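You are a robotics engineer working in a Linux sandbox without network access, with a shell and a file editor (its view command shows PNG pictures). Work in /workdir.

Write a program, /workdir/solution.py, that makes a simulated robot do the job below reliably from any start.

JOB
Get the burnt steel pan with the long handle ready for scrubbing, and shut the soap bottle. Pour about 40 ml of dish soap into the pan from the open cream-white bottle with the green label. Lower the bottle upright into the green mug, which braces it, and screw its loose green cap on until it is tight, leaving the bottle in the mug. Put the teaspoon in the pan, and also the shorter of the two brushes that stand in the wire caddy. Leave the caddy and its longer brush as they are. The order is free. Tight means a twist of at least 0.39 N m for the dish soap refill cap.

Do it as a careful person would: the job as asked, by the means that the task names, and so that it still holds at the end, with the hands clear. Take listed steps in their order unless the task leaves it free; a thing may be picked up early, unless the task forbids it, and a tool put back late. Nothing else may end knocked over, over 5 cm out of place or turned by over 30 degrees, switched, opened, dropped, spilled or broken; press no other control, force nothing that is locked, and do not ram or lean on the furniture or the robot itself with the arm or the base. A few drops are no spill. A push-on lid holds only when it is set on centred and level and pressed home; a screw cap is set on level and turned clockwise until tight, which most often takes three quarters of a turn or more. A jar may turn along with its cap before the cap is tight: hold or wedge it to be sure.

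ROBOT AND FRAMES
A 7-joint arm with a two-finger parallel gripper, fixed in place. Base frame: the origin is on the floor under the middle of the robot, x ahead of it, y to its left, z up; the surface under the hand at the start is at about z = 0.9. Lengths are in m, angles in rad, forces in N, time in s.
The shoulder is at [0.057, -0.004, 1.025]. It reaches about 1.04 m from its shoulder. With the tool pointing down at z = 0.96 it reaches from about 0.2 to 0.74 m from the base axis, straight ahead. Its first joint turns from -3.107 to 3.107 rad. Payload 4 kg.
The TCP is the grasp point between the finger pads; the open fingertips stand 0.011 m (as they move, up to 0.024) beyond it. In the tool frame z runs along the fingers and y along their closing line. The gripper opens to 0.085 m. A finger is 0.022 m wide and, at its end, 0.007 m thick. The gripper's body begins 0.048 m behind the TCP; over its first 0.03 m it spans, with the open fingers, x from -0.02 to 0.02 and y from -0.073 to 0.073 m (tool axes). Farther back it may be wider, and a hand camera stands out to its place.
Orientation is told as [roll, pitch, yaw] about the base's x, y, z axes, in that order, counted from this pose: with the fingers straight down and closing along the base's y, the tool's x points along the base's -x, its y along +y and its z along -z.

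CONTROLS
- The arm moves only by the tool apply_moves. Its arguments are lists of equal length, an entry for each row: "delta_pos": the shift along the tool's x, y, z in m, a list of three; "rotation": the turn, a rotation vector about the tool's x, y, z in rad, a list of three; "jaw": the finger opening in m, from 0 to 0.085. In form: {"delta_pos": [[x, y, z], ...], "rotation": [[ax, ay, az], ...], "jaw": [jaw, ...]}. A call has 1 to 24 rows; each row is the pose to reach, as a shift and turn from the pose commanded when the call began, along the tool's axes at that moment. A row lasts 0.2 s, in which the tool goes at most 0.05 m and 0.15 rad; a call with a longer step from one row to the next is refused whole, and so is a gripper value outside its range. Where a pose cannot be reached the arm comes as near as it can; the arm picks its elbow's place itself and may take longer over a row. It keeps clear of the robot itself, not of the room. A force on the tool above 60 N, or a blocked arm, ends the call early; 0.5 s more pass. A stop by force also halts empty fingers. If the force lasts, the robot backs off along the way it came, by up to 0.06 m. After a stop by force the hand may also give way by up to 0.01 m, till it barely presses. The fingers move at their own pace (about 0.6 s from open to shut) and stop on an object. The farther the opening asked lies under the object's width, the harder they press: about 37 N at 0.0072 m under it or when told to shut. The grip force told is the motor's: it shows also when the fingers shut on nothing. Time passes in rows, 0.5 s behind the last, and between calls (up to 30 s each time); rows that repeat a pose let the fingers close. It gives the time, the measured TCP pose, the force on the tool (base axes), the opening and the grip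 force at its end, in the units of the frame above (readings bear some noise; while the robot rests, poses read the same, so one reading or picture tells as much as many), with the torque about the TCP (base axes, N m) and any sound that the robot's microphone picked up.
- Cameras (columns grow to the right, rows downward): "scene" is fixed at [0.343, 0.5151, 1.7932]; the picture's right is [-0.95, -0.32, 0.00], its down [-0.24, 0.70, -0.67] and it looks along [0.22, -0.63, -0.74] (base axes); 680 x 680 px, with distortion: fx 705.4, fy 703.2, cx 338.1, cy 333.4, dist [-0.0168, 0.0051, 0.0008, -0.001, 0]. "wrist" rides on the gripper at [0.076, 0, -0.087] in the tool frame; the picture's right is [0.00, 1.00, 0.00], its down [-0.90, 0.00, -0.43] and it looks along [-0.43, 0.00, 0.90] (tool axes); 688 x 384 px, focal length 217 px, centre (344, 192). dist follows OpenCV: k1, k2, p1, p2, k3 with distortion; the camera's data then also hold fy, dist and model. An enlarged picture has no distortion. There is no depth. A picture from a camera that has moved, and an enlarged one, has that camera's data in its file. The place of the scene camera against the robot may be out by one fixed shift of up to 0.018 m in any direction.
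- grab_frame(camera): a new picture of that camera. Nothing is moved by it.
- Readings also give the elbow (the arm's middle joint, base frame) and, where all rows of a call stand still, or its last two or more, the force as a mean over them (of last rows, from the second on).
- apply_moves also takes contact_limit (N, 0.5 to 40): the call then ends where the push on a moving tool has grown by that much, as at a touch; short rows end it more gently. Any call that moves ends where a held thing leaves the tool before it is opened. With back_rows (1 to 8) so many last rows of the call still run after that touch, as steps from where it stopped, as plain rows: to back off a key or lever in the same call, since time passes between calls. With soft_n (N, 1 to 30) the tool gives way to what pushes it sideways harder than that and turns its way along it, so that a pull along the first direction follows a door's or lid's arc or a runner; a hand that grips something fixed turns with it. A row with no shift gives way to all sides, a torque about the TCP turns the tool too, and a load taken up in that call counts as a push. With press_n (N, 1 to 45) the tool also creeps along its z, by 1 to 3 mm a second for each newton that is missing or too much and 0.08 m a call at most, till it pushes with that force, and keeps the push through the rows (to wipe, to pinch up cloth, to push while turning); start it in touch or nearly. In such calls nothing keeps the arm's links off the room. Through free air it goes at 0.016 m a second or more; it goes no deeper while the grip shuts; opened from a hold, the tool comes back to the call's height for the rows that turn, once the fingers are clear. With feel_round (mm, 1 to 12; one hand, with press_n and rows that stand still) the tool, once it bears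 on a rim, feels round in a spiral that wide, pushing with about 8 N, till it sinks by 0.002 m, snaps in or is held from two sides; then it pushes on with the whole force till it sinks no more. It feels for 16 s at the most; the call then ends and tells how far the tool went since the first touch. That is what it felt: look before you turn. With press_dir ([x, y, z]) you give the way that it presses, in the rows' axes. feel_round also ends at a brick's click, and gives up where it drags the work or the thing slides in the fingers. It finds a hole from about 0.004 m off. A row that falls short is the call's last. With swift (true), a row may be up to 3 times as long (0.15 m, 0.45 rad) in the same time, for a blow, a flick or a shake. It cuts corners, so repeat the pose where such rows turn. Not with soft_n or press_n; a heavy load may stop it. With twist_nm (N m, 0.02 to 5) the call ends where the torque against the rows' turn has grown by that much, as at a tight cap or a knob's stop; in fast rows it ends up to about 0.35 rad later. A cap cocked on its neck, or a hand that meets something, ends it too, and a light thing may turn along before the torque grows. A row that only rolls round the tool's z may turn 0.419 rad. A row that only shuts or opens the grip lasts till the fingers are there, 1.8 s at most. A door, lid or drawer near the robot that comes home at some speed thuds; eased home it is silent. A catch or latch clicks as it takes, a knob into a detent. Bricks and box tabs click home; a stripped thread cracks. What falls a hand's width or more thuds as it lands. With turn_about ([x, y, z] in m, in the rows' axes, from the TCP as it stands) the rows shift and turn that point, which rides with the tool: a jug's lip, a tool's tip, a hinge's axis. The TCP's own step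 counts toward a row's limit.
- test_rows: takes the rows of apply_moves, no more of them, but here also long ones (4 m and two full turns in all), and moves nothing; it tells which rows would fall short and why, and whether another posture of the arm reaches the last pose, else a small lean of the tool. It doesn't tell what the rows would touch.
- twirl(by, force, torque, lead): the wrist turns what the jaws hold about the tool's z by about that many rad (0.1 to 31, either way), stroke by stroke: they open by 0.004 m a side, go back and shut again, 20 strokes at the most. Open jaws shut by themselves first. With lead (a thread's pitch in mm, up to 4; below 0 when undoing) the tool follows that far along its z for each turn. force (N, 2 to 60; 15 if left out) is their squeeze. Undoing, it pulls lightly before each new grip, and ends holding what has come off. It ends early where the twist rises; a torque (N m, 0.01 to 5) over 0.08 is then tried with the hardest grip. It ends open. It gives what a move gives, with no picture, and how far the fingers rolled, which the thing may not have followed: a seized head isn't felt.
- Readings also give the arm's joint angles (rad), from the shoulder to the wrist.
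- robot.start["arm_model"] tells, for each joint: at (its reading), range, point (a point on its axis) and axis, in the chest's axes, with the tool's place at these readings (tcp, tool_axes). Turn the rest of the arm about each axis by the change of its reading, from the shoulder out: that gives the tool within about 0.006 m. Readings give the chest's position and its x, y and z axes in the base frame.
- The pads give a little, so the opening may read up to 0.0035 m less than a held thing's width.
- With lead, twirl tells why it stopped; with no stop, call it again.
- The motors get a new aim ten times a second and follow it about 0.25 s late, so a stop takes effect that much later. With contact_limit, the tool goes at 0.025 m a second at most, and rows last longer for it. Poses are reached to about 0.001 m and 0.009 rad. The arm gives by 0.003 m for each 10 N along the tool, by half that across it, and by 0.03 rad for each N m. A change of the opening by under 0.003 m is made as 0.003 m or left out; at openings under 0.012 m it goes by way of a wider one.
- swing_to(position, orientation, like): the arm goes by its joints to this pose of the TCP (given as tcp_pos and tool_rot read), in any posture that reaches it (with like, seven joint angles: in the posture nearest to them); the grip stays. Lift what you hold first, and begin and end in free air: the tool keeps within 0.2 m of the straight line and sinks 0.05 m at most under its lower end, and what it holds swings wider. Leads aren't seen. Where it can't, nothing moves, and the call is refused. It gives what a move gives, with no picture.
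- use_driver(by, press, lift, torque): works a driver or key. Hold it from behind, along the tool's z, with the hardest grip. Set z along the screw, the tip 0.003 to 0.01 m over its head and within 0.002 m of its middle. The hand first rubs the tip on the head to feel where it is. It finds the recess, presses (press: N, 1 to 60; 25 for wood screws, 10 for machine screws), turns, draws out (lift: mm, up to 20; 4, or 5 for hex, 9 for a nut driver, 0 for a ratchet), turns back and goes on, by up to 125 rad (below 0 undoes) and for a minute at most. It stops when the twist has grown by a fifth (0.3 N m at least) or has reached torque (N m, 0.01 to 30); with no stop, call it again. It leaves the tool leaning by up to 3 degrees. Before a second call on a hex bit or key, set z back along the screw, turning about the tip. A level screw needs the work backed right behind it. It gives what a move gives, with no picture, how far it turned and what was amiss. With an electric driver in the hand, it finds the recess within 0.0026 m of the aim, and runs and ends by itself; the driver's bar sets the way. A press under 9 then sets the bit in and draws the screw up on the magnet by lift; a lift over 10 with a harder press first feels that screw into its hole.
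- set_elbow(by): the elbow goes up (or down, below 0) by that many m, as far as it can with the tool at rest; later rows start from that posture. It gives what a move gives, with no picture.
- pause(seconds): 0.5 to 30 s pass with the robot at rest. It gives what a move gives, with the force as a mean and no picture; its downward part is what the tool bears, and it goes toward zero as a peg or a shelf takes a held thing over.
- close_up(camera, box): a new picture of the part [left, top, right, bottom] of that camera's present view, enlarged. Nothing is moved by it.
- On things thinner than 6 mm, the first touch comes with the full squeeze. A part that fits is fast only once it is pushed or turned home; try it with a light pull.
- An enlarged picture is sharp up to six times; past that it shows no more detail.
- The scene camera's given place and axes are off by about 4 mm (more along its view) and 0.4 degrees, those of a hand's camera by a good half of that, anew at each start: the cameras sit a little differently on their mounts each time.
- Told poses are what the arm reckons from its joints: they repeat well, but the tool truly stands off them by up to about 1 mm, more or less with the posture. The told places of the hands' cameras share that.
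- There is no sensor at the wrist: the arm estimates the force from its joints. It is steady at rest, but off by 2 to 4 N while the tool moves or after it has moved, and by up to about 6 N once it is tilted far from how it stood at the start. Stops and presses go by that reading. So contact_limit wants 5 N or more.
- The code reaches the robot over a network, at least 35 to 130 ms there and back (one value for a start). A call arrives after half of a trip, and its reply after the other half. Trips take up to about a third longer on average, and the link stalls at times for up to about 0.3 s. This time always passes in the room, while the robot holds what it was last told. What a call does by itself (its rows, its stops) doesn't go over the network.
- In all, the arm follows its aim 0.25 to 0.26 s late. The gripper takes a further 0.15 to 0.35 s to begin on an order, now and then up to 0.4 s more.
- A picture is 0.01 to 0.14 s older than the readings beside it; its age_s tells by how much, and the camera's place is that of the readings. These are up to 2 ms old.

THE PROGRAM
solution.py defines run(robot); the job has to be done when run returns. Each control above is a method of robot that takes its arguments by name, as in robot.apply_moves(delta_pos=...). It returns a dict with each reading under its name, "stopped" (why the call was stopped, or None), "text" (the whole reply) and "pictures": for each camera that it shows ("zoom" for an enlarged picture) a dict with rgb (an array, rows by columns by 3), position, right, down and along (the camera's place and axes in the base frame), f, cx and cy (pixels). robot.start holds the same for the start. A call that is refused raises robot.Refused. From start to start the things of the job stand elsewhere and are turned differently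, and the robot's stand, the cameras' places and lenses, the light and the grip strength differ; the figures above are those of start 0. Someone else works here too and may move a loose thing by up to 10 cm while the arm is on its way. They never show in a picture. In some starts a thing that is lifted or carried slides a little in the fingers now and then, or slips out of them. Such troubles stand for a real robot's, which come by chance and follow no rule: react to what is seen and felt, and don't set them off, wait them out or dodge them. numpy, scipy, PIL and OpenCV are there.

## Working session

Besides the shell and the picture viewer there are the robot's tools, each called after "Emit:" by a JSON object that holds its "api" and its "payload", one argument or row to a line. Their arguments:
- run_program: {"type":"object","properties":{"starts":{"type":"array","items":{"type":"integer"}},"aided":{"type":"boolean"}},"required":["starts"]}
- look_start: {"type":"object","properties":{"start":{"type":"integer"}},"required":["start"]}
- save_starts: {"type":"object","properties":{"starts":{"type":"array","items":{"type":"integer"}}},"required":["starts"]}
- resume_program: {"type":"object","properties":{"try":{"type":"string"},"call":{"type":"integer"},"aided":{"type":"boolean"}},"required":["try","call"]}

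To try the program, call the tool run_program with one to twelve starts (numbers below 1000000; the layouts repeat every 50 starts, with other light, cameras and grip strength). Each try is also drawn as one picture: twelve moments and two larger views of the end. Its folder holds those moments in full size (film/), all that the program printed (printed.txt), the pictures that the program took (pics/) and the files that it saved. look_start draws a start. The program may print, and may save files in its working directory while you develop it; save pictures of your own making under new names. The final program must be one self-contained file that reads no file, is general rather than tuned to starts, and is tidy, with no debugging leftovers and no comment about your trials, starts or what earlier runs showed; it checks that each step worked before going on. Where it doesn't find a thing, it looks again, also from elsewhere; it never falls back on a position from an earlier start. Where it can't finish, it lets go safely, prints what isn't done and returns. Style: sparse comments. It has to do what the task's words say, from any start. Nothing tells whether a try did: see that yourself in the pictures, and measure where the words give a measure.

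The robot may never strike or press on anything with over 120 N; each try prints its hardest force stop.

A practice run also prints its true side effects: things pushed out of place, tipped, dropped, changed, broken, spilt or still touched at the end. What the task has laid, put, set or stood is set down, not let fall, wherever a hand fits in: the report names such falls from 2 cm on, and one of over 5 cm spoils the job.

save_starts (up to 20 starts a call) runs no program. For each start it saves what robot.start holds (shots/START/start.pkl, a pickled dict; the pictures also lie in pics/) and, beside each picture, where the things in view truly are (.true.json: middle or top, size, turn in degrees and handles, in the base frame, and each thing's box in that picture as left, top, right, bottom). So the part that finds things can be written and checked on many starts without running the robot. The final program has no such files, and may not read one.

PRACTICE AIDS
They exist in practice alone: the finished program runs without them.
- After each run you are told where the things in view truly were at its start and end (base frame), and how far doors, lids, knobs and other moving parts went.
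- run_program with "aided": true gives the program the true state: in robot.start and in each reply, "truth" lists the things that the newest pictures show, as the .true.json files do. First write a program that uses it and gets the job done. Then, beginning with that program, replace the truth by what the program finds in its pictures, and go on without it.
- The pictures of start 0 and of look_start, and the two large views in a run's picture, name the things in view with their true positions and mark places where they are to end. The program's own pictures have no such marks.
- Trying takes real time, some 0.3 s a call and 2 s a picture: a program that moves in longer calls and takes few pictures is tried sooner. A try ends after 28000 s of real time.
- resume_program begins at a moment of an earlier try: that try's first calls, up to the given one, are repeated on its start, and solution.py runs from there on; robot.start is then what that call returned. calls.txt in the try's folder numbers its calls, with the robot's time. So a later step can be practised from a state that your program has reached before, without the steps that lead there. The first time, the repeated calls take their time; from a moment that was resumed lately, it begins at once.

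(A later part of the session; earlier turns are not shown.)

```bash
cd /workdir/dev; cat src/e_eyes.py
```

```text
# For each thing: the height of its top, the camera's distance from that, and half the width of its close-up.
SIGHTS = {"bottle": (BOTTLE_H, 0.16, 0.05), "mug": (MUG_H, 0.23, 0.09), "cap": (CAP_H, 0.31, 0.06),
          "spoon": (0.005, 0.33, 0.11), "brush": (0.02, 0.32, 0.14), "pan": (PAN_H, 0.27, 0.13)}
# Azimuth, reach, facing and tilt of the hand for pictures of the whole counter; the second round looks from elsewhere.
OUTLOOKS = (((-0.2, 0.25, -0.3, 0.55), (0.2, 0.36, -0.1, 0.85), (-0.75, 0.36, -0.3, 0.85), (-0.7, 0.42, -0.7, 0.15),
             (-1.1, 0.25, -1.0, 0.55)),
            ((-1.3, 0.4, -0.9, 0.5), (-0.75, 0.48, -0.4, 0.55), (-0.25, 0.42, -0.2, 0.5), (0.1, 0.3, -0.6, 0.4)))


class Sighting:
    """A point that the hand's camera has measured, kept so that it can be worked out anew for a corrected camera."""

    def __init__(self, view, point):
        self.position, self.axes, self.local = view.told, view.told_axes, view.axes @ (point - view.position)

    def point(self, correction):
        return self.position + (correction[:3] + self.local @ turn(correction[3:])) @ self.axes


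class Eyes:
    def __init__(self, robot, arm, world):
        self.robot, self.arm, self.world = robot, arm, world
        self.grey = {"scene": None, "wrist": None}
        self.correction = {"scene": np.zeros(6), "wrist": np.zeros(6)}
        self.lens = robot.start["pictures"]["wrist"]
        self.rims, self.planes, self.scenes = [], [], {}
        scene = View(robot.start["pictures"]["scene"])
        self.ahead = arm.model.radial(scene.position + scene.axes[2] * (COUNTER - scene.position[2]) / scene.axes[2, 2])
        self.middle = above(arm.model.shoulder + 0.42 * heading(self.ahead - 0.3))

    def view(self, picture, camera, masked=True):
        arm, view = self.arm, View(picture, self.grey[camera], self.correction[camera])
        if camera == "scene":
            view.hide(arm.body(arm.p, arm.R, arm.q) + [0, 0, 0, 0.01])
        elif masked:
            view.hide(placed(arm.load + [0, 0, 0, 0.006], arm.p, arm.R), [block @ arm.R.T + arm.p for block in hand_blocks(arm.width)])
        return view

    def frame(self, camera):
        return self.view(self.robot.grab_frame(camera=camera)["pictures"][camera], camera)

    def close_up(self, point, half, masked=True):
        right, down, along = EYE_AXES @ (self.arm.R.T @ (point - self.arm.p) - EYE)
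        scale = self.lens["f"] / max(along, 0.02)
        size = np.array(self.lens["rgb"].shape[1::-1])
        half = min(half * scale, size[1] / 2)
        middle = np.clip([self.lens["cx"] + scale * right, self.lens["cy"] + scale * down], half, size - half)
        box = np.r_[middle - half, middle + half].round().astype(int).tolist()
        return self.view(self.robot.close_up(camera="wrist", box=box)["pictures"]["zoom"], "wrist", masked)

    def sweep(self, outlooks):
        views = []
        for azimuth, reach, facing, tilt in outlooks:
            self.arm.travel(above(self.arm.model.shoulder + reach * heading(self.ahead + azimuth), 0.38),
                            tool_axes(self.ahead + facing, tilt))
            views.append(self.frame("wrist"))
        return views

    def past_bottle(self, view):
        foot = self.world.at.get("bottle")
        if foot is not None:
            view.hide(np.vstack([beads(foot + 0.03 * UP, foot + SHOULDER_H * UP, BOTTLE_R + 0.002, 6), [*(foot + 0.18 * UP), 0.024]]))
        return view

    def locate(self, name, views, centre=None, half=0.6, rejected=()):
        """Notes the likeliest place of a thing in wide pictures; False where it is not in them."""
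        at = self.world.at
        taken = [(at[other], room) for other, room in (("bottle", 0.045), ("mug", 0.05), ("pan", 0.075))
                 if other in at and other != name and {name, other} != {"bottle", "mug"}]

        def allowed(places):
            reach = np.hypot(*(places - self.arm.model.shoulder).T[:2])
            gaps = [np.hypot(*(places - place).T[:2]) > room for place, room in taken + [(place, 0.05) for place in rejected]]
            return np.all([reach > 0.12, reach < 0.95, *gaps], axis=0)

        if name != "bottle":
            views = [self.past_bottle(view) for view in views]
        found = search(name, views, self.middle if centre is None else centre, half, allowed)
        log("locate", name, found)
        if found:
            self.world.note(name, found[0], None if name == "cap" else found[1])
        return bool(found)

    def survey(self):
        """Finds the things and the way that the counter runs."""
        world, views = self.world, []
        names = ["bottle", "mug", "pan", "caddy", "cap", "spoon"]
        for outlooks in OUTLOOKS:
            if names:
                views += self.sweep(outlooks)
                scene = self.frame("scene")
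                names = [name for name in names if not self.locate(name, views + [scene] * (name == "mug"))]
        if {"pan", "caddy"} & set(names):
            raise Trouble(f"the {names[0]} was not found")
        self.grey["wrist"] = np.mean([view.grey for view in views], axis=0)
        ways = heading(edge_direction(views, self.middle) + np.arange(4) * np.pi / 2)
        world.inward = ways[np.argmax(ways @ (world.at["pan"] + world.at["caddy"]))]
        self.spot_caddy()
        self.calibrate()
        self.find("pan")
        self.align_scene(scene)
        world.spots = [world.at[name] for name in ("bottle", "mug", "cap", "spoon") if name in world.at]

    def spot_caddy(self):
        """Tells the short brush from the long one in enlarged pictures from two sides."""
        head, views = above(self.world.at["caddy"], BRUSH_HEAD_H), []
        for azimuth in (-0.75, 0.2):
            options = []
            for reach, tilt, aside in itertools.product((0.36, 0.42), (1.1, 0.9), (0.0, -0.3, -0.55)):
                p = above(self.arm.model.shoulder + reach * heading(self.ahead + azimuth), 0.36)
                options.append((reach - 0.25 * (tilt + aside), [(p, tool_axes(azimuth_of(head - p) + aside, tilt))], None))
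            self.arm.travel(*self.arm.choose(options, nimble=False)[0][0])
            views.append(self.close_up(head, 0.17))
        if not self.locate("caddy", views, head, 0.25):
            raise Trouble("the brushes were not found")
        self.stem(views)

    def stem(self, views):
        """Measures the short brush in the caddy; gives its axis, or None."""
        head, score = peak(lambda places: agreed(tuft_score, views, places),
                           patch(above(self.world.at["caddy"], BRUSH_HEAD_H), 0.04, 0.004))
        log("tuft", round(score, 2))
        found = fit_stem(views, head) if score > 0.3 else None
        if found:
            self.world.at["caddy"] = above(found[0])
        return found and found[1]

    def standing_brush(self):
        """The axis of the short brush from two near pictures; None where it is not in the caddy."""
        world, views = self.world, []
        side = np.cross(UP, world.inward) @ world.along()
        for offset, back, height, tilt in ((0.5, 0.2, 0.25, 1.35), (0.0, 0.17, 0.18, 1.5)):
            azimuth = azimuth_of(world.inward) + side * offset
            R = tool_axes(azimuth, tilt)
            self.arm.travel(above(world.at["caddy"], height) - back * heading(azimuth) - R @ EYE, R)
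            views.append(self.close_up(above(world.at["caddy"], 0.15), 0.1))
        return self.stem(views)

    def calibrate(self):
        """Looks at the mug from three sides, which shows how the hand's camera sits on its mount."""
        for _ in range(3):
            self.find("mug")
            self.rims = []
            for offset, tilt in ((1.57, 0.1), (0, 0.7), (-1.57, 0.1)):
                self.hover("mug", offset, tilt)
                view = self.glance("mug")
                if self.measure("mug", view, 0.015):
                    self.rims.append(Sighting(view, above(self.world.at["mug"], MUG_H)))
            if len(self.rims) == 3:
                self.recalibrate()
                self.world.at["mug"] = above(np.mean([rim.point(self.correction["wrist"]) for rim in self.rims], axis=0))
                return
        raise Trouble("the mug could not be measured")

    def recalibrate(self, *planes):
        """Takes in sightings of points in known planes: (sighting, point of the plane, normal, tolerance)."""
        self.planes += planes

        def misses(correction):
            rims = np.array([rim.point(correction)[:2] for rim in self.rims])
            return np.r_[(rims - rims.mean(0)).ravel() / 0.0004, correction / [0.002, 0.002, 0.003, 0.003, 0.003, 0.003],
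                         [(seen.point(correction) - origin) @ normal / slack for seen, origin, normal, slack in self.planes]]

        self.correction["wrist"] = optimize.least_squares(misses, np.zeros(6), x_scale=0.001, loss="soft_l1", f_scale=2).x
        log("correction", (1000 * self.correction["wrist"]).round(1), misses(self.correction["wrist"]).round(1))

    def align_scene(self, scene):
        """Shifts the fixed camera so that it sees the things where the hand's camera does."""
        def agreement(shifts):
            moves = shifts @ scene.told_axes
            return np.nansum([score(scene, self.world.at[name] - moves) for name, score in
                              (("mug", mug_score), ("cap", cap_score), ("pan", pan_rim_score)) if name in self.world.at], 0)

        self.correction["scene"] = np.r_[peak(agreement, patch(0, 0.03, 0.002))[0], 0, 0, 0]

    def hover(self, name, side=0.0, lean=0.3):
        """Brings the camera over the thing, or as nearly so as the arm reaches and its load lets it see."""
        top, distance, _ = SIGHTS[name]
        target = self.world.at[name] + top * UP
        radial = self.arm.model.radial(target)
        options = []
        for offset, tilt, slant, past in itertools.product((0, 0.5, -0.5, 1.1, -1.1), (0.3, 0.1, 0.5, 0.7, 0.9), (0, 0.3, 0.55),
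                                                           (-0.6, 0.6) if len(self.arm.load) else (0,)):
            if 0 <= tilt - slant <= max(lean, 0.5):
                azimuth = radial + side + offset
                R = tool_axes(azimuth, tilt)
                eye = target + distance * (UP - np.tan(slant) * heading(azimuth) + past * R[:, 1])
                options.append((0.1 * abs(offset) + 0.2 * abs(tilt - slant - lean) + 0.5 * slant, [(eye - R @ EYE, R)], None))
        self.arm.travel(*self.arm.choose(options, enough=0.02, nimble=False)[0][0])

    def glance(self, name):
        top, _, half = SIGHTS[name]
        return self.close_up(self.world.at[name] + top * UP, half)

    def measure(self, name, view, slack):
        """Notes where a close picture shows the thing; True where that is within the slack of where it was."""
        world = self.world
        before = world.at[name]
        found = FITS[name](view, above(before, MUG_FLOOR * (name == "bottle" and world.braced())), world.facing.get(name))
        log("measure", name, found)
        if found:
            world.note(name, *found)
        return bool(found) and apart(before, found[0]) < slack

    def check(self, name, slack):
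        return self.measure(name, self.glance(name), slack)

    def confirm(self, name):
        """Measures the thing from above; False where it is not there."""
        for _ in range(3):
            before = self.world.at[name]
            try:
                self.hover(name)
            except Trouble:
                return False
            if self.check(name, 0.02):
                if name in ("pan", "mug"):
                    self.scenes[name] = self.past_bottle(self.frame("scene"))
                return True
            if self.world.at[name] is before:
                break
        return False

    def find(self, name):
        """Looks for the thing where it was, then round about, then over the whole counter."""
        at, rejected, views = self.world.at, [], []
        known = dict(at), dict(self.world.facing)
        if name in at:
            if self.confirm(name):
                return
            self.arm.wait(2.0)
            if self.locate(name, [self.frame("wrist")], at[name], 0.15) and self.confirm(name):
                return
        for outlooks in OUTLOOKS:
            views += self.sweep(outlooks)
            for _ in range(3):
                if not self.locate(name, views, rejected=rejected):
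                    break
                if self.confirm(name):
                    return
                rejected.append(at[name])
        self.world.at, self.world.facing = known
        raise Trouble(f"the {name} was not found")

    def moved(self, name):
        """Whether the fixed camera shows that the pan or the mug stands elsewhere than when it was last found."""
        top, _, half = SIGHTS[name]
        shift = displacement(self.scenes[name], self.frame("scene"), self.world.at[name] + top / 2 * UP, 0.7 * half)
        self.world.at[name] = self.world.at[name] + shift
        return shift.any()

    def held_mouth(self, guess):
        """The mouth of the bottle in the tool's axes, and the picture of it."""
        p, R = self.arm.p, self.arm.R
        for half in (0.006, 0.018):
            view = self.close_up(p + R @ guess, NECK_R + half, masked=False)
            mouth = near_mouth(view, p + R @ guess, UP, half)
            if mouth is not None:
                return R.T @ (mouth - p), view
        raise Trouble("the bottle is not seen in the hand")

    def gripped_mouth(self):
        """As held_mouth for the standing bottle, whose known height and centring also correct the camera."""
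        p, R = self.arm.p, self.arm.R
        mouth = self.world.at["bottle"] + BOTTLE_H * UP
        seen, view = self.held_mouth(R.T @ (mouth - p))
        sighting = Sighting(view, p + R @ seen)
        if not self.planes:
            self.recalibrate((sighting, mouth, UP, 0.0007), (sighting, p, R[:, 1], 0.0005))
        view.correct(self.correction["wrist"])
        return R.T @ (sighting.point(self.correction["wrist"]) - p), view

    def bottle_in_mug(self):
        """Whether the mug's green wall shows round the lower half of the bottle, from here or from farther off."""
        foot = self.world.at["bottle"]
        for outlooks in [[]] + [[outlook] for outlook in OUTLOOKS[0]]:
            for view in self.sweep(outlooks) + [self.frame("scene")]:
                near = heading(azimuth_of(view.position - foot) + np.linspace(-0.6, 0.6, 7))
                wall = above(foot) + (MUG_R - 0.003) * near[:, None] + np.linspace(0.012, 0.045, 6)[:, None] * UP
                share = average(ramp(green(*view.sample(wall.reshape(-1, 3))), 0.06, 0.15))
                log("in mug", np.round(share, 2))
                if share > 0.55:
                    return True
        return False

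    def cap_opening(self):
        """The way that the loose cap's opening faces."""
        place, facing = self.world.at["cap"], self.world.facing["cap"]
        middle, axis = above(place, CAP_H / 2), UP
        if facing is not None:
            middle, options = above(place, CAP_R), []
            for end, aside, tilt in itertools.product((0, np.pi), (0, 0.4, -0.4), (0.7, 1.0)):
                R, axis = tool_axes(facing + end + aside, tilt), -heading(facing + end)
                eye = middle - 0.15 * heading(facing + end + aside) + 0.2 * UP
                options.append((0.5 * abs(aside), [(eye - R @ EYE, R)], axis))
                R = tool_axes(facing + end + aside + np.pi, tilt - 1.0)
                options.append((0.5 * abs(aside), [(eye - R @ EYE, R)], axis))
            (pose,), axis = self.arm.choose(options, nimble=False)
            self.arm.travel(*pose)
        hollowness = cap_hollowness(self.close_up(middle, 0.05), middle + CAP_H / 2 * axis, axis)
        say("hollow", round(hollowness, 2), facing)
        return axis if hollowness > 0.65 else -axis

    def held_cap(self, under):
        """The middle of the held cap's opening in the tool's axes, found by shifting it at its height."""
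        p, R = self.arm.p, self.arm.R
        foot, way = p + R @ under, unit(np.cross(R[:, 1], UP))
        view = self.close_up(foot + CAP_H / 2 * UP, 0.035, masked=False)
        view.hide(NOTHING, [block @ R.T + p for block in hand_blocks(self.arm.width)])
        shift, share = fit_outline([view], lambda x, _: cap_outline(view, foot + x[0] * way + x[1] * R[:, 1], foot),
                                   [0, 0], [0.01, 0.002], (0.008, 0.004, 0.002, 0.001))
        log("held cap", (1000 * shift).round(2), round(share, 2))
        if share < 0.4:
            raise Trouble("the cap does not sit level in the hand")
        return under + shift[0] * R.T @ way

    def cap_on_bottle(self):
        """Measures the bottle by the cap on it; False where none is there."""
        foot = self.world.at["bottle"] + (CAPPED_H - CAP_H) * UP
        view = self.close_up(foot + CAP_H * UP, 0.045)
        foot, score = peak(lambda places: cap_score(view, places), patch(foot, 0.012, 0.002))
        xy, share = fit_outline([view], lambda x, _: cap_outline(view, np.r_[x, foot[2]], foot), foot[:2], [0.01] * 2,
                                (0.008, 0.004, 0.0015))
        log("capped", round(score, 2), round(share, 2), xy.round(4))
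        if score < 0.35 or share < 0.5:
            return False
        self.world.note("bottle", above(xy, MUG_FLOOR), None)
        return True

    def pan_floor(self):
        """The floor of the pan as seen from above."""
        self.find("pan")
        return counter_map(self.glance("pan"), above(self.world.at["pan"], PAN_FLOOR), 0.06, 0.001)
```

```bash
cd /workdir/dev; cat src/f_plan.py
```

```text
class Hold:
    """Where the mouth of the held bottle is and how its axis runs, in the tool's axes."""

    SQUARE = tool_axes(0.0, BOTTLE_TILT).T @ UP

    def __init__(self, seen, axis):
        self.seen, self.mouth, self.axis = seen, seen * [1, 0, 1], unit(axis * [1, 0, 1])
        self.foot = self.mouth - BOTTLE_H * self.axis

    def slid(self, seen):
        """The hold after the bottle has sunk and swung about its centre of weight."""
        shift = seen - self.seen
        return Hold(seen, 0.11 * self.axis + shift - (shift @ self.axis) * self.axis)

    def spheres(self):
        edge = self.foot + 0.006 * self.axis + (BOTTLE_R - 0.006) * ring(8) @ turn_between(UP, self.axis).T
        return np.vstack([beads(self.foot + BOTTLE_R * self.axis, self.foot + SHOULDER_H * self.axis, BOTTLE_R, 6),
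                          beads(self.mouth - 0.035 * self.axis, self.mouth - 0.01 * self.axis, 0.018, 2),
                          np.c_[edge, np.full(8, 0.007)]])

    def upright(self, foot, azimuth):
        R = tool_axes(azimuth, BOTTLE_TILT) @ turn_between(self.axis, self.SQUARE)
        return foot - R @ self.foot, R

    def tipped(self, spot, azimuth, side, angle):
        """The bottle rolled to one side, with its lip as near to the spot as the pan's rim lets it come."""
        level = self.upright(spot, azimuth)[1]
        R = turn(-side * angle * heading(azimuth)) @ level
        body = min(BOTTLE_H * np.cos(angle), (0.075 + 0.0185 * np.cos(angle)) / np.tan(angle + 1e-6))
        height = max(spot[2] - COUNTER, PAN_H + 0.02 + 0.0185 * np.sin(angle) + body + 0.03 * np.cos(angle))
        lip = self.mouth + side * NECK_R * level.T @ heading(azimuth + np.pi / 2)
        return above(spot, height) - R @ lip, R


class Planner:
    """Picks the poses of each grasp and placement for things where they were last seen."""

    def __init__(self, arm, world):
        self.arm, self.world, self.radial = arm, world, arm.model.radial

    def bottle_grasp(self):
        foot = self.world.at["bottle"]
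        grasp = foot + BOTTLE_GRIP_H * UP
        options = []
        for offset in np.arange(-2.0, 2.01, 0.2):
            azimuth = self.radial(foot) + offset
            R = tool_axes(azimuth, BOTTLE_TILT)
            ready = grasp - 0.08 * heading(azimuth) + 0.02 * UP
            q = self.arm.model.solve(ready, R)
            if q is not None:
                options.append((0.1 * abs(abs(offset) - 0.7) + 0.6 * (q[5] < 0),
                                [(ready, R), (grasp, R), (above(grasp, BOTTLE_GRIP_H + CARRY_H), R)], None))
        return self.arm.choose(options, skip=("bottle", "mug") if self.world.braced() else ("bottle",), jaw=OPEN)[0][:2]

    def carries(self, hold, goal, azimuth):
        """Ways to carry the upright bottle to above the goal, turning sooner or later on the way."""
        start, facing = self.arm.p + self.arm.R @ hold.foot, azimuth_of(self.arm.R[:, 2])
        first, last = wrap(facing - self.radial(start)), wrap(azimuth - self.radial(goal))
        for gone, turned in ((0.5, 0.5), (0.15, 0.65), (0.9, 0.15)):
            half = above(start + gone * (goal - start), CARRY_H)
            yield [hold.upright(half, self.radial(half) + first + turned * (last - first)),
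                   hold.upright(above(goal, CARRY_H), azimuth)]

    def pour(self, hold, steepest):
        """The way to the pan, and the lip's spot, the azimuth and the side to pour with."""
        pan = self.world.at["pan"]
        now = wrap(azimuth_of(self.arm.R[:, 2]) - self.radial(self.arm.p))
        options = []
        for offset, side, shy in itertools.product(np.arange(-1.2, 1.21, 0.2), (-1, 1), (0.0, 0.5, 1.0)):
            azimuth = self.radial(pan) + offset
            spot = (above(pan, 0.155 + 0.045 * shy) - 0.02 * shy * heading(azimuth)
                    - side * (0.012 + 0.014 * shy) * heading(azimuth + np.pi / 2))
            roll = [hold.tipped(spot, azimuth, side, angle) for angle in np.linspace(0, steepest, 13)]
            if self.arm.room(roll[::-4], ("bottle",))[0] > 0.003:
                options += [(0.05 * abs(offset - now) + 0.01 * k + 0.25 * shy, way + roll, (spot, azimuth, side))
                            for k, way in enumerate(self.carries(hold, spot, azimuth))]
        poses, label = self.arm.choose(options, skip=("bottle",), onward=True, enough=0.022)
        return poses[:2], label

    def stand(self, hold, place, skip):
        """The way to above the place where the bottle is to stand, and the azimuth there."""
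        options = []
        for offset in np.arange(-2.1, 2.11, 0.3):
            azimuth = self.radial(place) + offset
            p, R = hold.upright(place, azimuth)
            down = [(p, R), (p - 0.08 * R[:, 2], R)]
            options += [(0.1 * abs(abs(offset) - 1.3) + 0.01 * k, way + down, azimuth)
                        for k, way in enumerate(self.carries(hold, place, azimuth))]
        poses, azimuth = self.arm.choose(options, skip, onward=True)
        return poses[:2], azimuth

    def cap_grasp(self):
        cap = self.world.at["cap"]
        options = []
        for offset in np.arange(-2.4, 2.41, 0.3):
            for tilt in (0.0, 0.2, -0.2, 0.4, -0.4, 0.6):
                R = tool_axes(self.radial(cap) + offset, tilt)
                grasp = cap + (0.0105 + 0.005 * abs(tilt)) * UP - (0.0165 - 0.008 * abs(tilt)) * R[:, 2]
                options.append((0.03 * abs(offset) + 0.8 * abs(tilt), [(grasp - 0.06 * R[:, 2], R), (grasp, R)], None))
        return self.arm.choose(options, skip=("cap", "counter"), jaw=JAWS["cap"], enough=0.02)[0]

    def cap_turn(self, opening):
        """A grasp of the fallen cap, and the pose in which it rests a quarter turn nearer to lying on its opening."""
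        cap, flat = self.world.at["cap"], opening[2] > 0.5

        def resting(R, opening):
            middle = above(cap, CAP_R * np.hypot(*opening[:2]) + CAP_H / 2 * abs(opening[2]))
            return middle + (0.004 if flat else -0.004) * opening - 0.0175 * R[:, 2], R

        options = []
        for azimuth in azimuth_of(opening) + np.arange(0, 2 * np.pi, np.pi / 6 if flat else np.pi):
            for first, last in ((0.9, -0.67), (-0.67, 0.9), (0.55, -0.67), (-0.35, 0.9)):
                (p, R), after = resting(tool_axes(azimuth, first), opening), tool_axes(azimuth, last)
                turned = after @ R.T @ opening
                if turned[2] < (0.05 if flat else -0.9):
                    options.append((1.57 - abs(first - last), [(p - 0.04 * R[:, 2] + 0.03 * UP, R), (p, R)], resting(after, turned)))
        return self.arm.choose(options, skip=("cap", "counter"), jaw=JAWS["cap"], enough=0.02)

    def free_spot(self, radius):
        """The clearest of the places on the counter where the things stood at first, or between them."""
        spots = [(a + b) / 2 for a, b in itertools.combinations_with_replacement(self.world.spots, 2)]
        return max(spots, key=lambda spot: min(self.world.clearance(np.array([[*spot, radius]]), ("counter",)), 0.06)
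                   - 0.1 * abs(apart(spot, self.arm.model.shoulder) - 0.45) - 0.2 * min(apart(spot, a) for a in self.world.spots))

    def set_down(self, rest, spot, jaw):
        """Poses that bring the hand down over the spot, as high and as tilted as in the pose of rest."""
        p = np.r_[spot[:2], rest[0][2]]
        turns = [turn(angle * UP) @ rest[1] for angle in np.arange(0, 2 * np.pi, 0.35)]
        options = [(0.1 * np.linalg.norm(turn_of(R.T @ self.arm.R)), [(p + 0.06 * UP, R), (p, R)], None) for R in turns]
        return self.arm.choose(options, skip=("counter",), jaw=jaw, enough=0.02)[0]

    def over_neck(self, level, point, slant, jaw):
        """The tool's axes from which a point of the tool can be turned clockwise on the bottle's mouth."""
        mouth = self.world.at["bottle"] + BOTTLE_H * UP
        options = []
        for offset in np.arange(-3.0, 3.01, 0.3):
            start = self.radial(mouth) + offset - azimuth_of(level[:, 0])
            turns = [turn(UP * (start - angle)) @ level for angle in np.linspace(0, STROKE, 6)]
            cocked = turns[0] @ turn([0, -slant, 0])
            poses = [(mouth + 0.055 * UP - turns[0] @ point, turns[0])] + [(mouth - R @ point, R) for R in [cocked] + turns]
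            options.append((0.1 * abs(offset - STROKE / 2), poses, turns[0]))
        return self.arm.choose(options, skip=("bottle",), jaw=jaw)[1]

    def rod_grasp(self, name):
        """Across the middle of a rod that lies on the counter, by preference with the camera toward the end that is to be up."""
        point, way, jaw = self.world.at[name], self.world.facing[name] + np.pi * (name == "spoon"), JAWS[name]
        options = []
        for flip, tilt, lean in itertools.product((0.0, np.pi), (0.0, 0.2, -0.2, 0.4), (0.0, 0.2, -0.2)):
            R = turn(lean * heading(way)) @ tool_axes(way + flip, tilt)
            lift = 0.0015 + 0.011 * abs(np.sin(tilt)) + (0.007 + jaw / 2) * abs(np.sin(lean))
            grasp = above(point, lift) + 0.01 * heading(way + flip) - fingertip(0.0) * R[:, 2]
            options.append(((0.08 if name == "spoon" else 0.25) * flip + 0.8 * abs(tilt) + 0.2 * (tilt < 0) + 3.0 * abs(lean),
                            [(grasp - 0.07 * R[:, 2], R), (grasp, R)], None))
        return self.arm.choose(options, skip=(name, "counter"), jaw=jaw, enough=0.02)[0]

    def lay(self, end, along, slope, aside, jaw):
        """Poses that stand a held rod's end on the pan's floor, with the rod sloping up toward the far rim."""
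        pan = self.world.at["pan"]
        options = []
        for offset in np.arange(-0.9, 0.91, 0.15):
            azimuth = self.radial(pan) + offset
            for steeper, share in ((0.0, 1.0), (0.1, 1.0), (0.0, 0.5), (0.2, 1.0), (0.2, 0.3), (0.35, 0.5), (0.55, 0.5)):
                spot = above(pan, PAN_FLOOR) - 0.047 * heading(azimuth - np.arcsin(share * aside / 0.047))
                for lean in (0.0, 0.3):
                    over, R = (tool_axes(azimuth, slope + steeper + more) @ turn_between(along, np.eye(3)[0]) for more in (lean, 0))
                    options.append((0.15 * abs(offset) + 2.0 * steeper + 0.6 * (1 - share) + 0.2 * lean,
                                    [(spot + 0.09 * UP - over @ end, over), (spot - R @ end, R)], None))
        return self.arm.choose(options, skip=("counter",), jaw=jaw, enough=0.015)[0]
```

```bash
cd /workdir/dev; cat src/g_job.py
```

```text
class Job:
    def __init__(self, robot):
        self.world = World()
        self.arm = Arm(robot, self.world)
        self.eyes = Eyes(robot, self.arm, self.world)
        self.plan = Planner(self.arm, self.world)
        self.held = self.rest = self.hold = self.full = self.floor = None
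        self.poured, self.eagerness = 0.0, 6.0
        self.twists, self.missed = [], {}

    def close_in(self, name, ready, grasp):
        """Goes from the ready pose to the grasp, as long as the thing is seen to stay where it was."""
        arm, world = self.arm, self.world
        planned = world.at[name]
        # Near pictures aren't asked again where they have once missed a thing that had not moved.
        sure = name in self.missed and apart(self.missed.pop(name), planned) < 0.005
        for share in (1 / 3, 2 / 3, 1.0) if name == "bottle" else (1.0,):
            if not (sure or self.eyes.check(name, 0.007)):
                return False
            p = ready[0] + share * (grasp[0] - ready[0]) + (world.at[name] - planned) * [1, 1, 0]
            if arm.feel(p, grasp[1], limit=12.0, step=0.005):
                return False
        arm.settle(p, grasp[1])
        return sure or self.eyes.check(name, 0.007)

    def clasp(self, name):
        arm = self.arm
        arm.grip(0.0)
        self.held, self.rest = name, (arm.p, arm.R)
        if not self.holding():
            raise Trouble(f"the fingers did not close on the {name}")

    def holding(self):
        return abs(self.arm.width - WIDTHS[self.held]) < 0.0045

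    def take(self, name, ready, grasp):
        place, facing = self.world.at[name], self.world.facing.get(name)
        self.arm.grip(JAWS[name])
        self.arm.travel(*ready)
        if not self.close_in(name, ready, grasp):
            self.arm.go(*ready, step=0.02)
            self.world.note(name, place, facing)
            self.missed[name] = place
            raise Trouble(f"the {name} was not where the hand went for it")
        self.clasp(name)

    def lift(self, poses, step=0.015):
        if not self.arm.trace(poses, step=step) or not self.holding():
            raise Trouble(f"the {self.held} did not come up with the hand")
        self.world.at.pop(self.held, None)

    def release(self):
        """Opens the fingers and draws them back."""
        arm = self.arm
        arm.grip(max(JAWS[self.held], min(arm.width + 0.01, OPEN)))
        self.world.at[self.held] = above(arm.p)
        self.held, arm.load = None, NOTHING
        arm.withdraw(arm.p - 0.08 * arm.R[:, 2])

    def put_down(self):
        """Sets the held thing down on a free spot of the counter."""
        arm = self.arm
        spot = self.plan.free_spot(0.04)
        if self.held == "bottle":
            way, azimuth = self.plan.stand(self.hold, spot, ("counter",))
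            arm.move(way, step=0.025, swivel=0.09)
            p, R = self.hold.upright(spot - 0.01 * UP, azimuth)
        else:
            over, (p, R) = self.plan.set_down(self.rest, spot, JAWS[self.held])
            arm.travel(*over)
        arm.feel(p - 0.001 * UP, R, limit=7.0, step=0.005)
        self.release()

    def let_go(self):
        """Frees the hand after a trouble and lifts it clear."""
        arm = self.arm
        arm.wait(1.0)
        if self.held and self.holding() and apart(arm.p, self.rest[0]) > 0.02:
            with contextlib.suppress(Trouble):
                self.put_down()
        if self.held:
            if arm.width > 0.003:
                arm.feel(np.r_[arm.p[:2], self.rest[0][2]], limit=7.0, step=0.005)
            self.release()
        arm.rise()
        arm.grip(OPEN)

    def gauge(self, seen, view):
        level = soap_level(view, self.arm.p + self.arm.R @ seen, self.arm.R @ self.hold.axis)
        return level and millilitres(level)

    def take_bottle(self):
        """Grips the standing bottle and reads how much has been poured from it."""
        self.eyes.find("bottle")
        self.take("bottle", *self.plan.bottle_grasp())
        seen, view = self.eyes.gripped_mouth()
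        self.hold = Hold(seen, self.arm.R.T @ UP)
        self.arm.load = self.hold.spheres()
        volume = self.gauge(seen, view)
        if volume is None:
            raise Trouble("the soap in the bottle is not seen")
        self.full = self.full or volume
        self.poured = self.full - volume
        say("standing", round(volume, 1), round(self.poured, 1))

    def regard_bottle(self):
        """Whether the bottle has kept its place in the fingers, and the millilitres in it."""
        seen, view = self.eyes.held_mouth(self.hold.seen)
        steady = np.linalg.norm(seen - self.hold.seen) < 0.002
        log("held", (1000 * (seen - self.hold.seen)).round(1))
        if not steady:
            self.hold = self.hold.slid(seen)
            self.arm.load = self.hold.spheres()
        return steady, self.gauge(seen, view)

    def carry(self, poses, name):
        self.arm.move(poses, step=0.025, swivel=0.09)
        if self.eyes.moved(name):
            raise Trouble(f"the {name} has been moved")

    def slant(self):
        return np.arccos(min((self.arm.R @ self.hold.axis)[2], 1.0))

    def tip(self, stance, wanted):
        """Holds the bottle over its brim for as long as the wanted millilitres need; gives the excess and the time."""
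        arm, volume = self.arm, self.full - self.poured
        brim = brim_angle(volume)
        angle = brim_angle(volume + self.eagerness - optimize.brentq(lambda x: outflow(x, 3.9) - wanted, 1, 300))

        def rolled(angles):
            return [self.hold.tipped(*stance, a) for a in angles]

        try:
            self.carry(rolled(np.linspace(0, brim - 0.25, 15)), "pan")
            arm.move(rolled([brim - 0.15, brim - 0.06, brim]))
            arm.trace(rolled([angle]))
            excess = max(volume - capacity(self.slant()) + self.eagerness, 1.0)
            seconds = 0.9 + 0.2 * np.arange(20)
            count = int(np.abs(outflow(excess, seconds) - wanted).argmin())
            self.poured += outflow(excess, seconds[count])
            back = through([(arm.p, arm.R)] + rolled(self.slant() - 0.1 * np.arange(1, 6)), 0.04, 0.14)[1:6]
            arm.rows([(arm.p, arm.R)] * count + back)
        finally:
            arm.trace(rolled(np.linspace(max(self.slant() - 0.1, 0.0), 0, 10)))
        arm.wait(1.0)
        return excess, seconds[count]

    def pour(self):
        """Pours dose by dose; False where the reading is in doubt or the bottle needs a new grip."""
        first = self.hold
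        for _ in range(8):
            poured, lacking = self.poured, DOSE + FILM - self.poured
            if lacking < LEEWAY:
                return True
            way, stance = self.plan.pour(self.hold, brim_angle(self.full - poured) + 0.12)
            self.arm.move(way, step=0.025, swivel=0.09)
            steady, before = self.regard_bottle()
            if np.linalg.norm(self.hold.seen - first.seen) > 0.015:
                break
            if not steady:
                continue
            excess, seconds = self.tip(stance, 0.83 * lacking - 1.3)
            steady, after = self.regard_bottle()
            say("dose", stance[2], round(excess), round(seconds, 1), round(self.poured - poured), before and round(before, 1), after and round(after, 1), steady)
            if not (steady and before and after):
                break
            self.poured = poured + before - after
            self.eagerness += optimize.brentq(lambda x: outflow(x, seconds) - max(before - after, 2.0), 1, 500) - excess
        return False

    def stand_in_mug(self):
        """Lowers the bottle till it stands, trying round about where it meets the mug's rim."""
        arm, place = self.arm, above(self.world.at["mug"], MUG_FLOOR)
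        way, azimuth = self.plan.stand(self.hold, place, ("counter", "mug", "cap", "spoon"))
        self.carry(way, "mug")
        for ahead, aside in ((0, 0), (1, 0), (-1, 0), (0, 1), (0, -1), (2, 0), (-2, 0)):
            self.regard_bottle()
            spot = place + 0.004 * turn(azimuth * UP) @ [ahead, aside, 0]
            over = self.hold.upright(above(spot, MUG_H + 0.01), azimuth)
            arm.settle(*over)
            arm.feel(*self.hold.upright(above(spot, -0.004), azimuth), limit=7.0, step=0.005)
            log("foot", (arm.p + arm.R @ self.hold.foot).round(4))
            if not self.holding():
                break
            if (arm.p + arm.R @ self.hold.foot)[2] < COUNTER + 0.02:
                return
            arm.go(*over, step=0.01)
        raise Trouble("the bottle does not go down into the mug")

    def soap(self):
        self.eyes.find("pan")
        if not self.world.braced():
            self.eyes.find("mug")
        self.take_bottle()
        measured = self.world.braced() and self.poured > DOSE + FILM - LEEWAY
        if not measured:
            self.lift([(above(self.arm.p, BOTTLE_GRIP_H + CARRY_H), self.arm.R)])
            measured = self.pour()
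            self.stand_in_mug()
        self.release()
        if not self.eyes.bottle_in_mug():
            self.eyes.find("mug")
            raise Trouble("the bottle does not stand in the mug")
        if not measured:
            raise Trouble("the dose is not measured out")

    def right_cap(self):
        """Finds the cap and, where it has fallen over, turns it till it lies on its opening."""
        for _ in range(5):
            self.arm.grip(OPEN)
            self.eyes.find("cap")
            opening = self.eyes.cap_opening()
            if opening[2] < -0.5:
                return
            grasp, rest = self.plan.cap_turn(opening)
            self.take("cap", *grasp)
            self.lift([(self.arm.p + 0.05 * UP, self.arm.R)])
            self.rest = rest
            self.put_down()
        raise Trouble("the cap does not come to lie on its opening")

    def slip_on(self, under, R):
        """Feels for the neck's rim, hooks the slanted cap over it and levels it; gives the opening's place, or None."""
        arm, mouth = self.arm, self.world.at["bottle"] + BOTTLE_H * UP
        way = unit(R[:, 0] * [1, 1, 0])

        def pose(ahead, height, slant=0.0):
            slanted = R @ turn([0, -slant, 0])
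            return mouth + ahead * way + height * UP - slanted @ under, slanted

        arm.move([pose(0.011, 0.02)], step=0.02)
        if not arm.feel(*pose(0.011, -0.013), step=0.002):
            return None
        under = under + (mouth - arm.p - arm.R @ under)[2] * R.T @ UP
        arm.move([pose(0.004, 0.012)], step=0.01)
        under = self.eyes.held_cap(under)
        arm.move([pose(0.004, 0.012, CAP_SLANT)])
        hooked = [pose(0.004, 0.001, CAP_SLANT)] * 2 + [pose(-0.0025, -0.001, 0.92 * CAP_SLANT)] * 2
        arm.trace(hooked + [pose(-0.0025, -0.005), pose(0.0, -0.007), pose(0.0, -0.016)], 0.002, 0.05, contact_limit=7.0)
        say("cap on", (1000 * (arm.p + arm.R @ under - mouth)).round(1), (1000 * under).round(1))
        return arm.p + arm.R @ under if (arm.p + arm.R @ under - mouth)[2] < -0.006 else None

    def set_cap(self):
        """Puts the cap on the neck and gives it its first turn."""
        arm, world = self.arm, self.world
        self.eyes.find("bottle")
        self.right_cap()
        self.take("cap", *self.plan.cap_grasp())
        level, under = arm.R, self.eyes.held_cap(arm.R.T @ (world.at["cap"] - arm.p) * [1, 0, 1])
        self.lift([(arm.p - 0.05 * arm.R[:, 2], arm.R)])
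        arm.load = np.array([[*(under + level.T @ UP * CAP_H / 2), CAP_R + 0.002]])
        R = self.plan.over_neck(level, under, CAP_SLANT, JAWS["cap"])
        ready = world.at["bottle"] + (BOTTLE_H + 0.055) * UP - R @ under - 0.018 * R[:, 0] * [1, 1, 0]
        arm.travel(ready, R)
        for _ in range(3):
            if not self.eyes.check("bottle", 0.02):
                raise Trouble("the bottle's mouth is not seen under the cap")
            centre = self.slip_on(under, R)
            if centre is not None:
                turns = [turn(-angle * UP) for angle in np.linspace(0.2, STROKE, 14)]
                arm.rows([(centre + T @ (arm.p - centre), T @ arm.R) for T in turns], press_n=15, press_dir=(-arm.R.T @ UP).tolist())
                return self.release()
            arm.move([(arm.p + 0.02 * UP, arm.R), (ready, R)], step=0.02)
        raise Trouble("the cap does not go on the neck")

    def strain(self):
        """The twists felt so far, counted from that of the cap running free."""
        return np.array(self.twists) - min(np.median(self.twists[:8] or 0.0), 0.05)

    def palm_round(self, p, R):
        """One stroke with the palm on the cap, whose push also holds the bottle fast; True once the cap is tight."""
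        arm, turned, firm = self.arm, 0.0, 0
        if arm.feel(p + 0.01 * UP, R, limit=10.0, step=0.005):
            return False
        arm.settle(p + 0.008 * UP, R)
        if not arm.feel(p - 0.008 * UP, R, step=0.002):
            return False
        arm.rows([(arm.p, arm.R)] * 8, press_n=45)
        while turned < STROKE - 0.01 and apart(arm.p, p) < 0.007 and not arm.stopped:
            # The mug creeps round under a long strain.
            if np.sum(self.strain() > 0.25) > 28:
                break
            turned = min(turned + (0.14 if any(self.strain()[-2:] > 0.2) else 0.28), STROKE)
            shift = np.r_[0.25 * (p - arm.p)[:2], np.clip(0.00025 * (arm.force[2] - PRESS), -0.003, 0.003)]
            arm.rows(between((arm.p, arm.R), (arm.p + shift, turn(-turned * UP) @ R), 0.01, 0.08))
            self.twists.append(arm.torque[2])
            log("twist", arm.torque, arm.force.round(1), (1000 * (arm.p - p)).round(1))
            firm = firm + 1 if arm.force[2] > PRESS - 7 and self.strain()[-1] > 0.15 else 0
            if firm > 6 and np.median(self.strain()[-7:]) > TIGHT:
                return not arm.stopped
        return False

    def cap(self):
        arm, world = self.arm, self.world
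        if not world.braced():
            raise Trouble("the bottle does not stand in the mug")
        if "cap" not in world.at or apart(world.at["cap"], world.at["bottle"]) > 0.03:
            self.set_cap()
        R, tight = self.plan.over_neck(tool_axes(0.0), np.array([0.0, 0.0, CAPPED_H - BOTTLE_H - PALM]), 0.0, OPEN), False
        for _ in range(6):
            arm.grip(OPEN)
            arm.travel(world.at["bottle"] + (CAPPED_H + 0.07) * UP, R)
            if not self.eyes.cap_on_bottle():
                self.set_cap()
                tight = False
            elif tight:
                return
            else:
                tight = self.palm_round(world.at["bottle"] + (CAPPED_H - PALM) * UP, R)
                say("twists", np.round(self.twists[-7:], 2), len(self.twists))
                arm.withdraw(above(arm.p, MUG_FLOOR + CAPPED_H + 0.07))
        raise Trouble("the cap was not felt to get tight")

    def take_rod(self, name):
        """Picks the spoon or the brush off the counter; gives its middle and the way to its head in the tool's axes."""
        arm, world = self.arm, self.world
        self.eyes.find(name)
        self.take(name, *self.plan.rod_grasp(name))
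        middle, way = above(world.at[name], SIGHTS[name][0]) - arm.p, heading(world.facing[name])
        self.lift([(arm.p + 0.05 * UP, arm.R)])
        return arm.R.T @ middle * [1, 0, 1], unit(arm.R.T @ way * [1, 0, 1])

    def draw_brush(self, axis):
        """Draws the short brush out of the caddy, forward from under the long one; gives the same as take_rod."""
        arm, inward = self.arm, self.world.inward
        left = np.cross(UP, inward)
        R = tool_axes(azimuth_of(inward), 1.42, -0.6 * axis @ left)
        p = above(self.world.at["caddy"], BRUSH_GRIP_H) - 0.014 * R[:, 2]
        self.world.at.pop("brush", None)
        arm.grip(JAWS["brush"])
        arm.move([(p - 0.06 * inward, R)])
        if arm.feel(p, R, limit=10.0, step=0.005) and not arm.near(p, R, 0.004, 0.05):
            arm.go(p - 0.08 * inward, R, step=0.02)
            raise Trouble("the way to the brush is blocked")
        arm.grip(0.024)
        self.clasp("brush")
        leant = turn(-0.06 * left) @ R
        self.lift([(p + 0.03 * axis, R), (p + 0.066 * axis - 0.006 * inward, leant),
                   (p + 0.085 * axis - 0.025 * inward, leant)], step=0.005)
        self.rest = above(p, 0.03), tool_axes(0.0)
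        arm.move([(arm.p - 0.1 * inward + 0.02 * UP, arm.R)], step=0.02)
        return np.array([0.0, 0.0, 0.014]), unit(R.T @ axis * [1, 0, 1])

    def lay(self, end, along, slope, aside):
        """Stands the held rod's end on the pan's floor and lets it lean on the rim."""
        arm = self.arm
        for _ in range(4):
            over, (p, R) = self.plan.lay(end, along, slope, aside, JAWS[self.held])
            arm.travel(*over)
            if not self.eyes.moved("pan"):
                arm.feel(p + 0.025 * UP, R, limit=8.0, step=0.005) or arm.feel(p, R, limit=5.0)
                log("laid", (arm.p - p).round(4), bool(arm.stopped), arm.width)
                if not self.holding() or (arm.p[2] < p[2] + 0.03 and not self.eyes.moved("pan")):
                    return self.release()
                arm.move([over], step=0.02)
            self.eyes.find("pan")
        raise Trouble(f"the {self.held} does not go down into the pan")

    def stowed(self, name):
        """Whether the thing, let go of over the pan, has come to lie in it since the last look."""
        at, before = self.world.at, self.floor
        self.arm.grip(OPEN)
        self.floor = self.eyes.pan_floor()
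        if before is None or name not in at or apart(at[name], at["pan"]) > 0.1 or not differ(before, self.floor):
            return False
        del at[name]
        return True

    def spoon(self):
        if self.stowed("spoon"):
            return
        middle, way = self.take_rod("spoon")
        along = way * np.sign(way[0])
        self.arm.load = beads(middle - 0.06 * along, middle + 0.03 * along, 0.008, 8)
        self.lay(middle - (SPOON_L / 2 - 0.003) * along, along, 0.6, -0.022)
        if not self.stowed("spoon"):
            raise Trouble("the spoon is not seen in the pan")

    def brush(self):
        if self.stowed("brush"):
            return
        axis = self.eyes.standing_brush()
        middle, way = self.take_rod("brush") if axis is None else self.draw_brush(axis)
        along = way * np.sign(way[0])
        self.arm.load = np.vstack([beads(middle - 0.07 * way, middle + 0.02 * way, BRUSH_R, 8), [*(middle + 0.054 * way), 0.02]])
        self.lay(middle - (BRUSH_L / 2 - 0.003) * along + [0, 0, 0.007], along, 0.5, 0.01)
        if not self.stowed("brush"):
            raise Trouble("the brush is not seen in the pan")

    def attempt(self, step, tries):
        """Runs a step till it works; gives the last trouble where it never does."""
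        troubles = (Trouble, self.arm.robot.Refused)
        for _ in range(tries):
            try:
                return step()
            except troubles as trouble:
                last = trouble
                say("TROUBLE", step.__name__, trouble, (self.arm.stopped or "")[:60])
            with contextlib.suppress(*troubles):
                self.let_go()
        return last


def run(robot):
    job = Job(robot)
    trouble = job.attempt(job.eyes.survey, 3)
    if trouble:
        print(f"Nothing is done: {trouble}.")
        return
    for step, tries, task in ((job.soap, 10, "pouring the soap and standing the bottle in the mug"),
                              (job.cap, 6, "screwing the cap on"), (job.spoon, 6, "putting the teaspoon in the pan"),
                              (job.brush, 6, "putting the short brush in the pan")):
        trouble = job.attempt(step, tries)
        if trouble:
            print(f"Not done: {task} ({trouble}).")
    job.attempt(job.let_go, 1)
```

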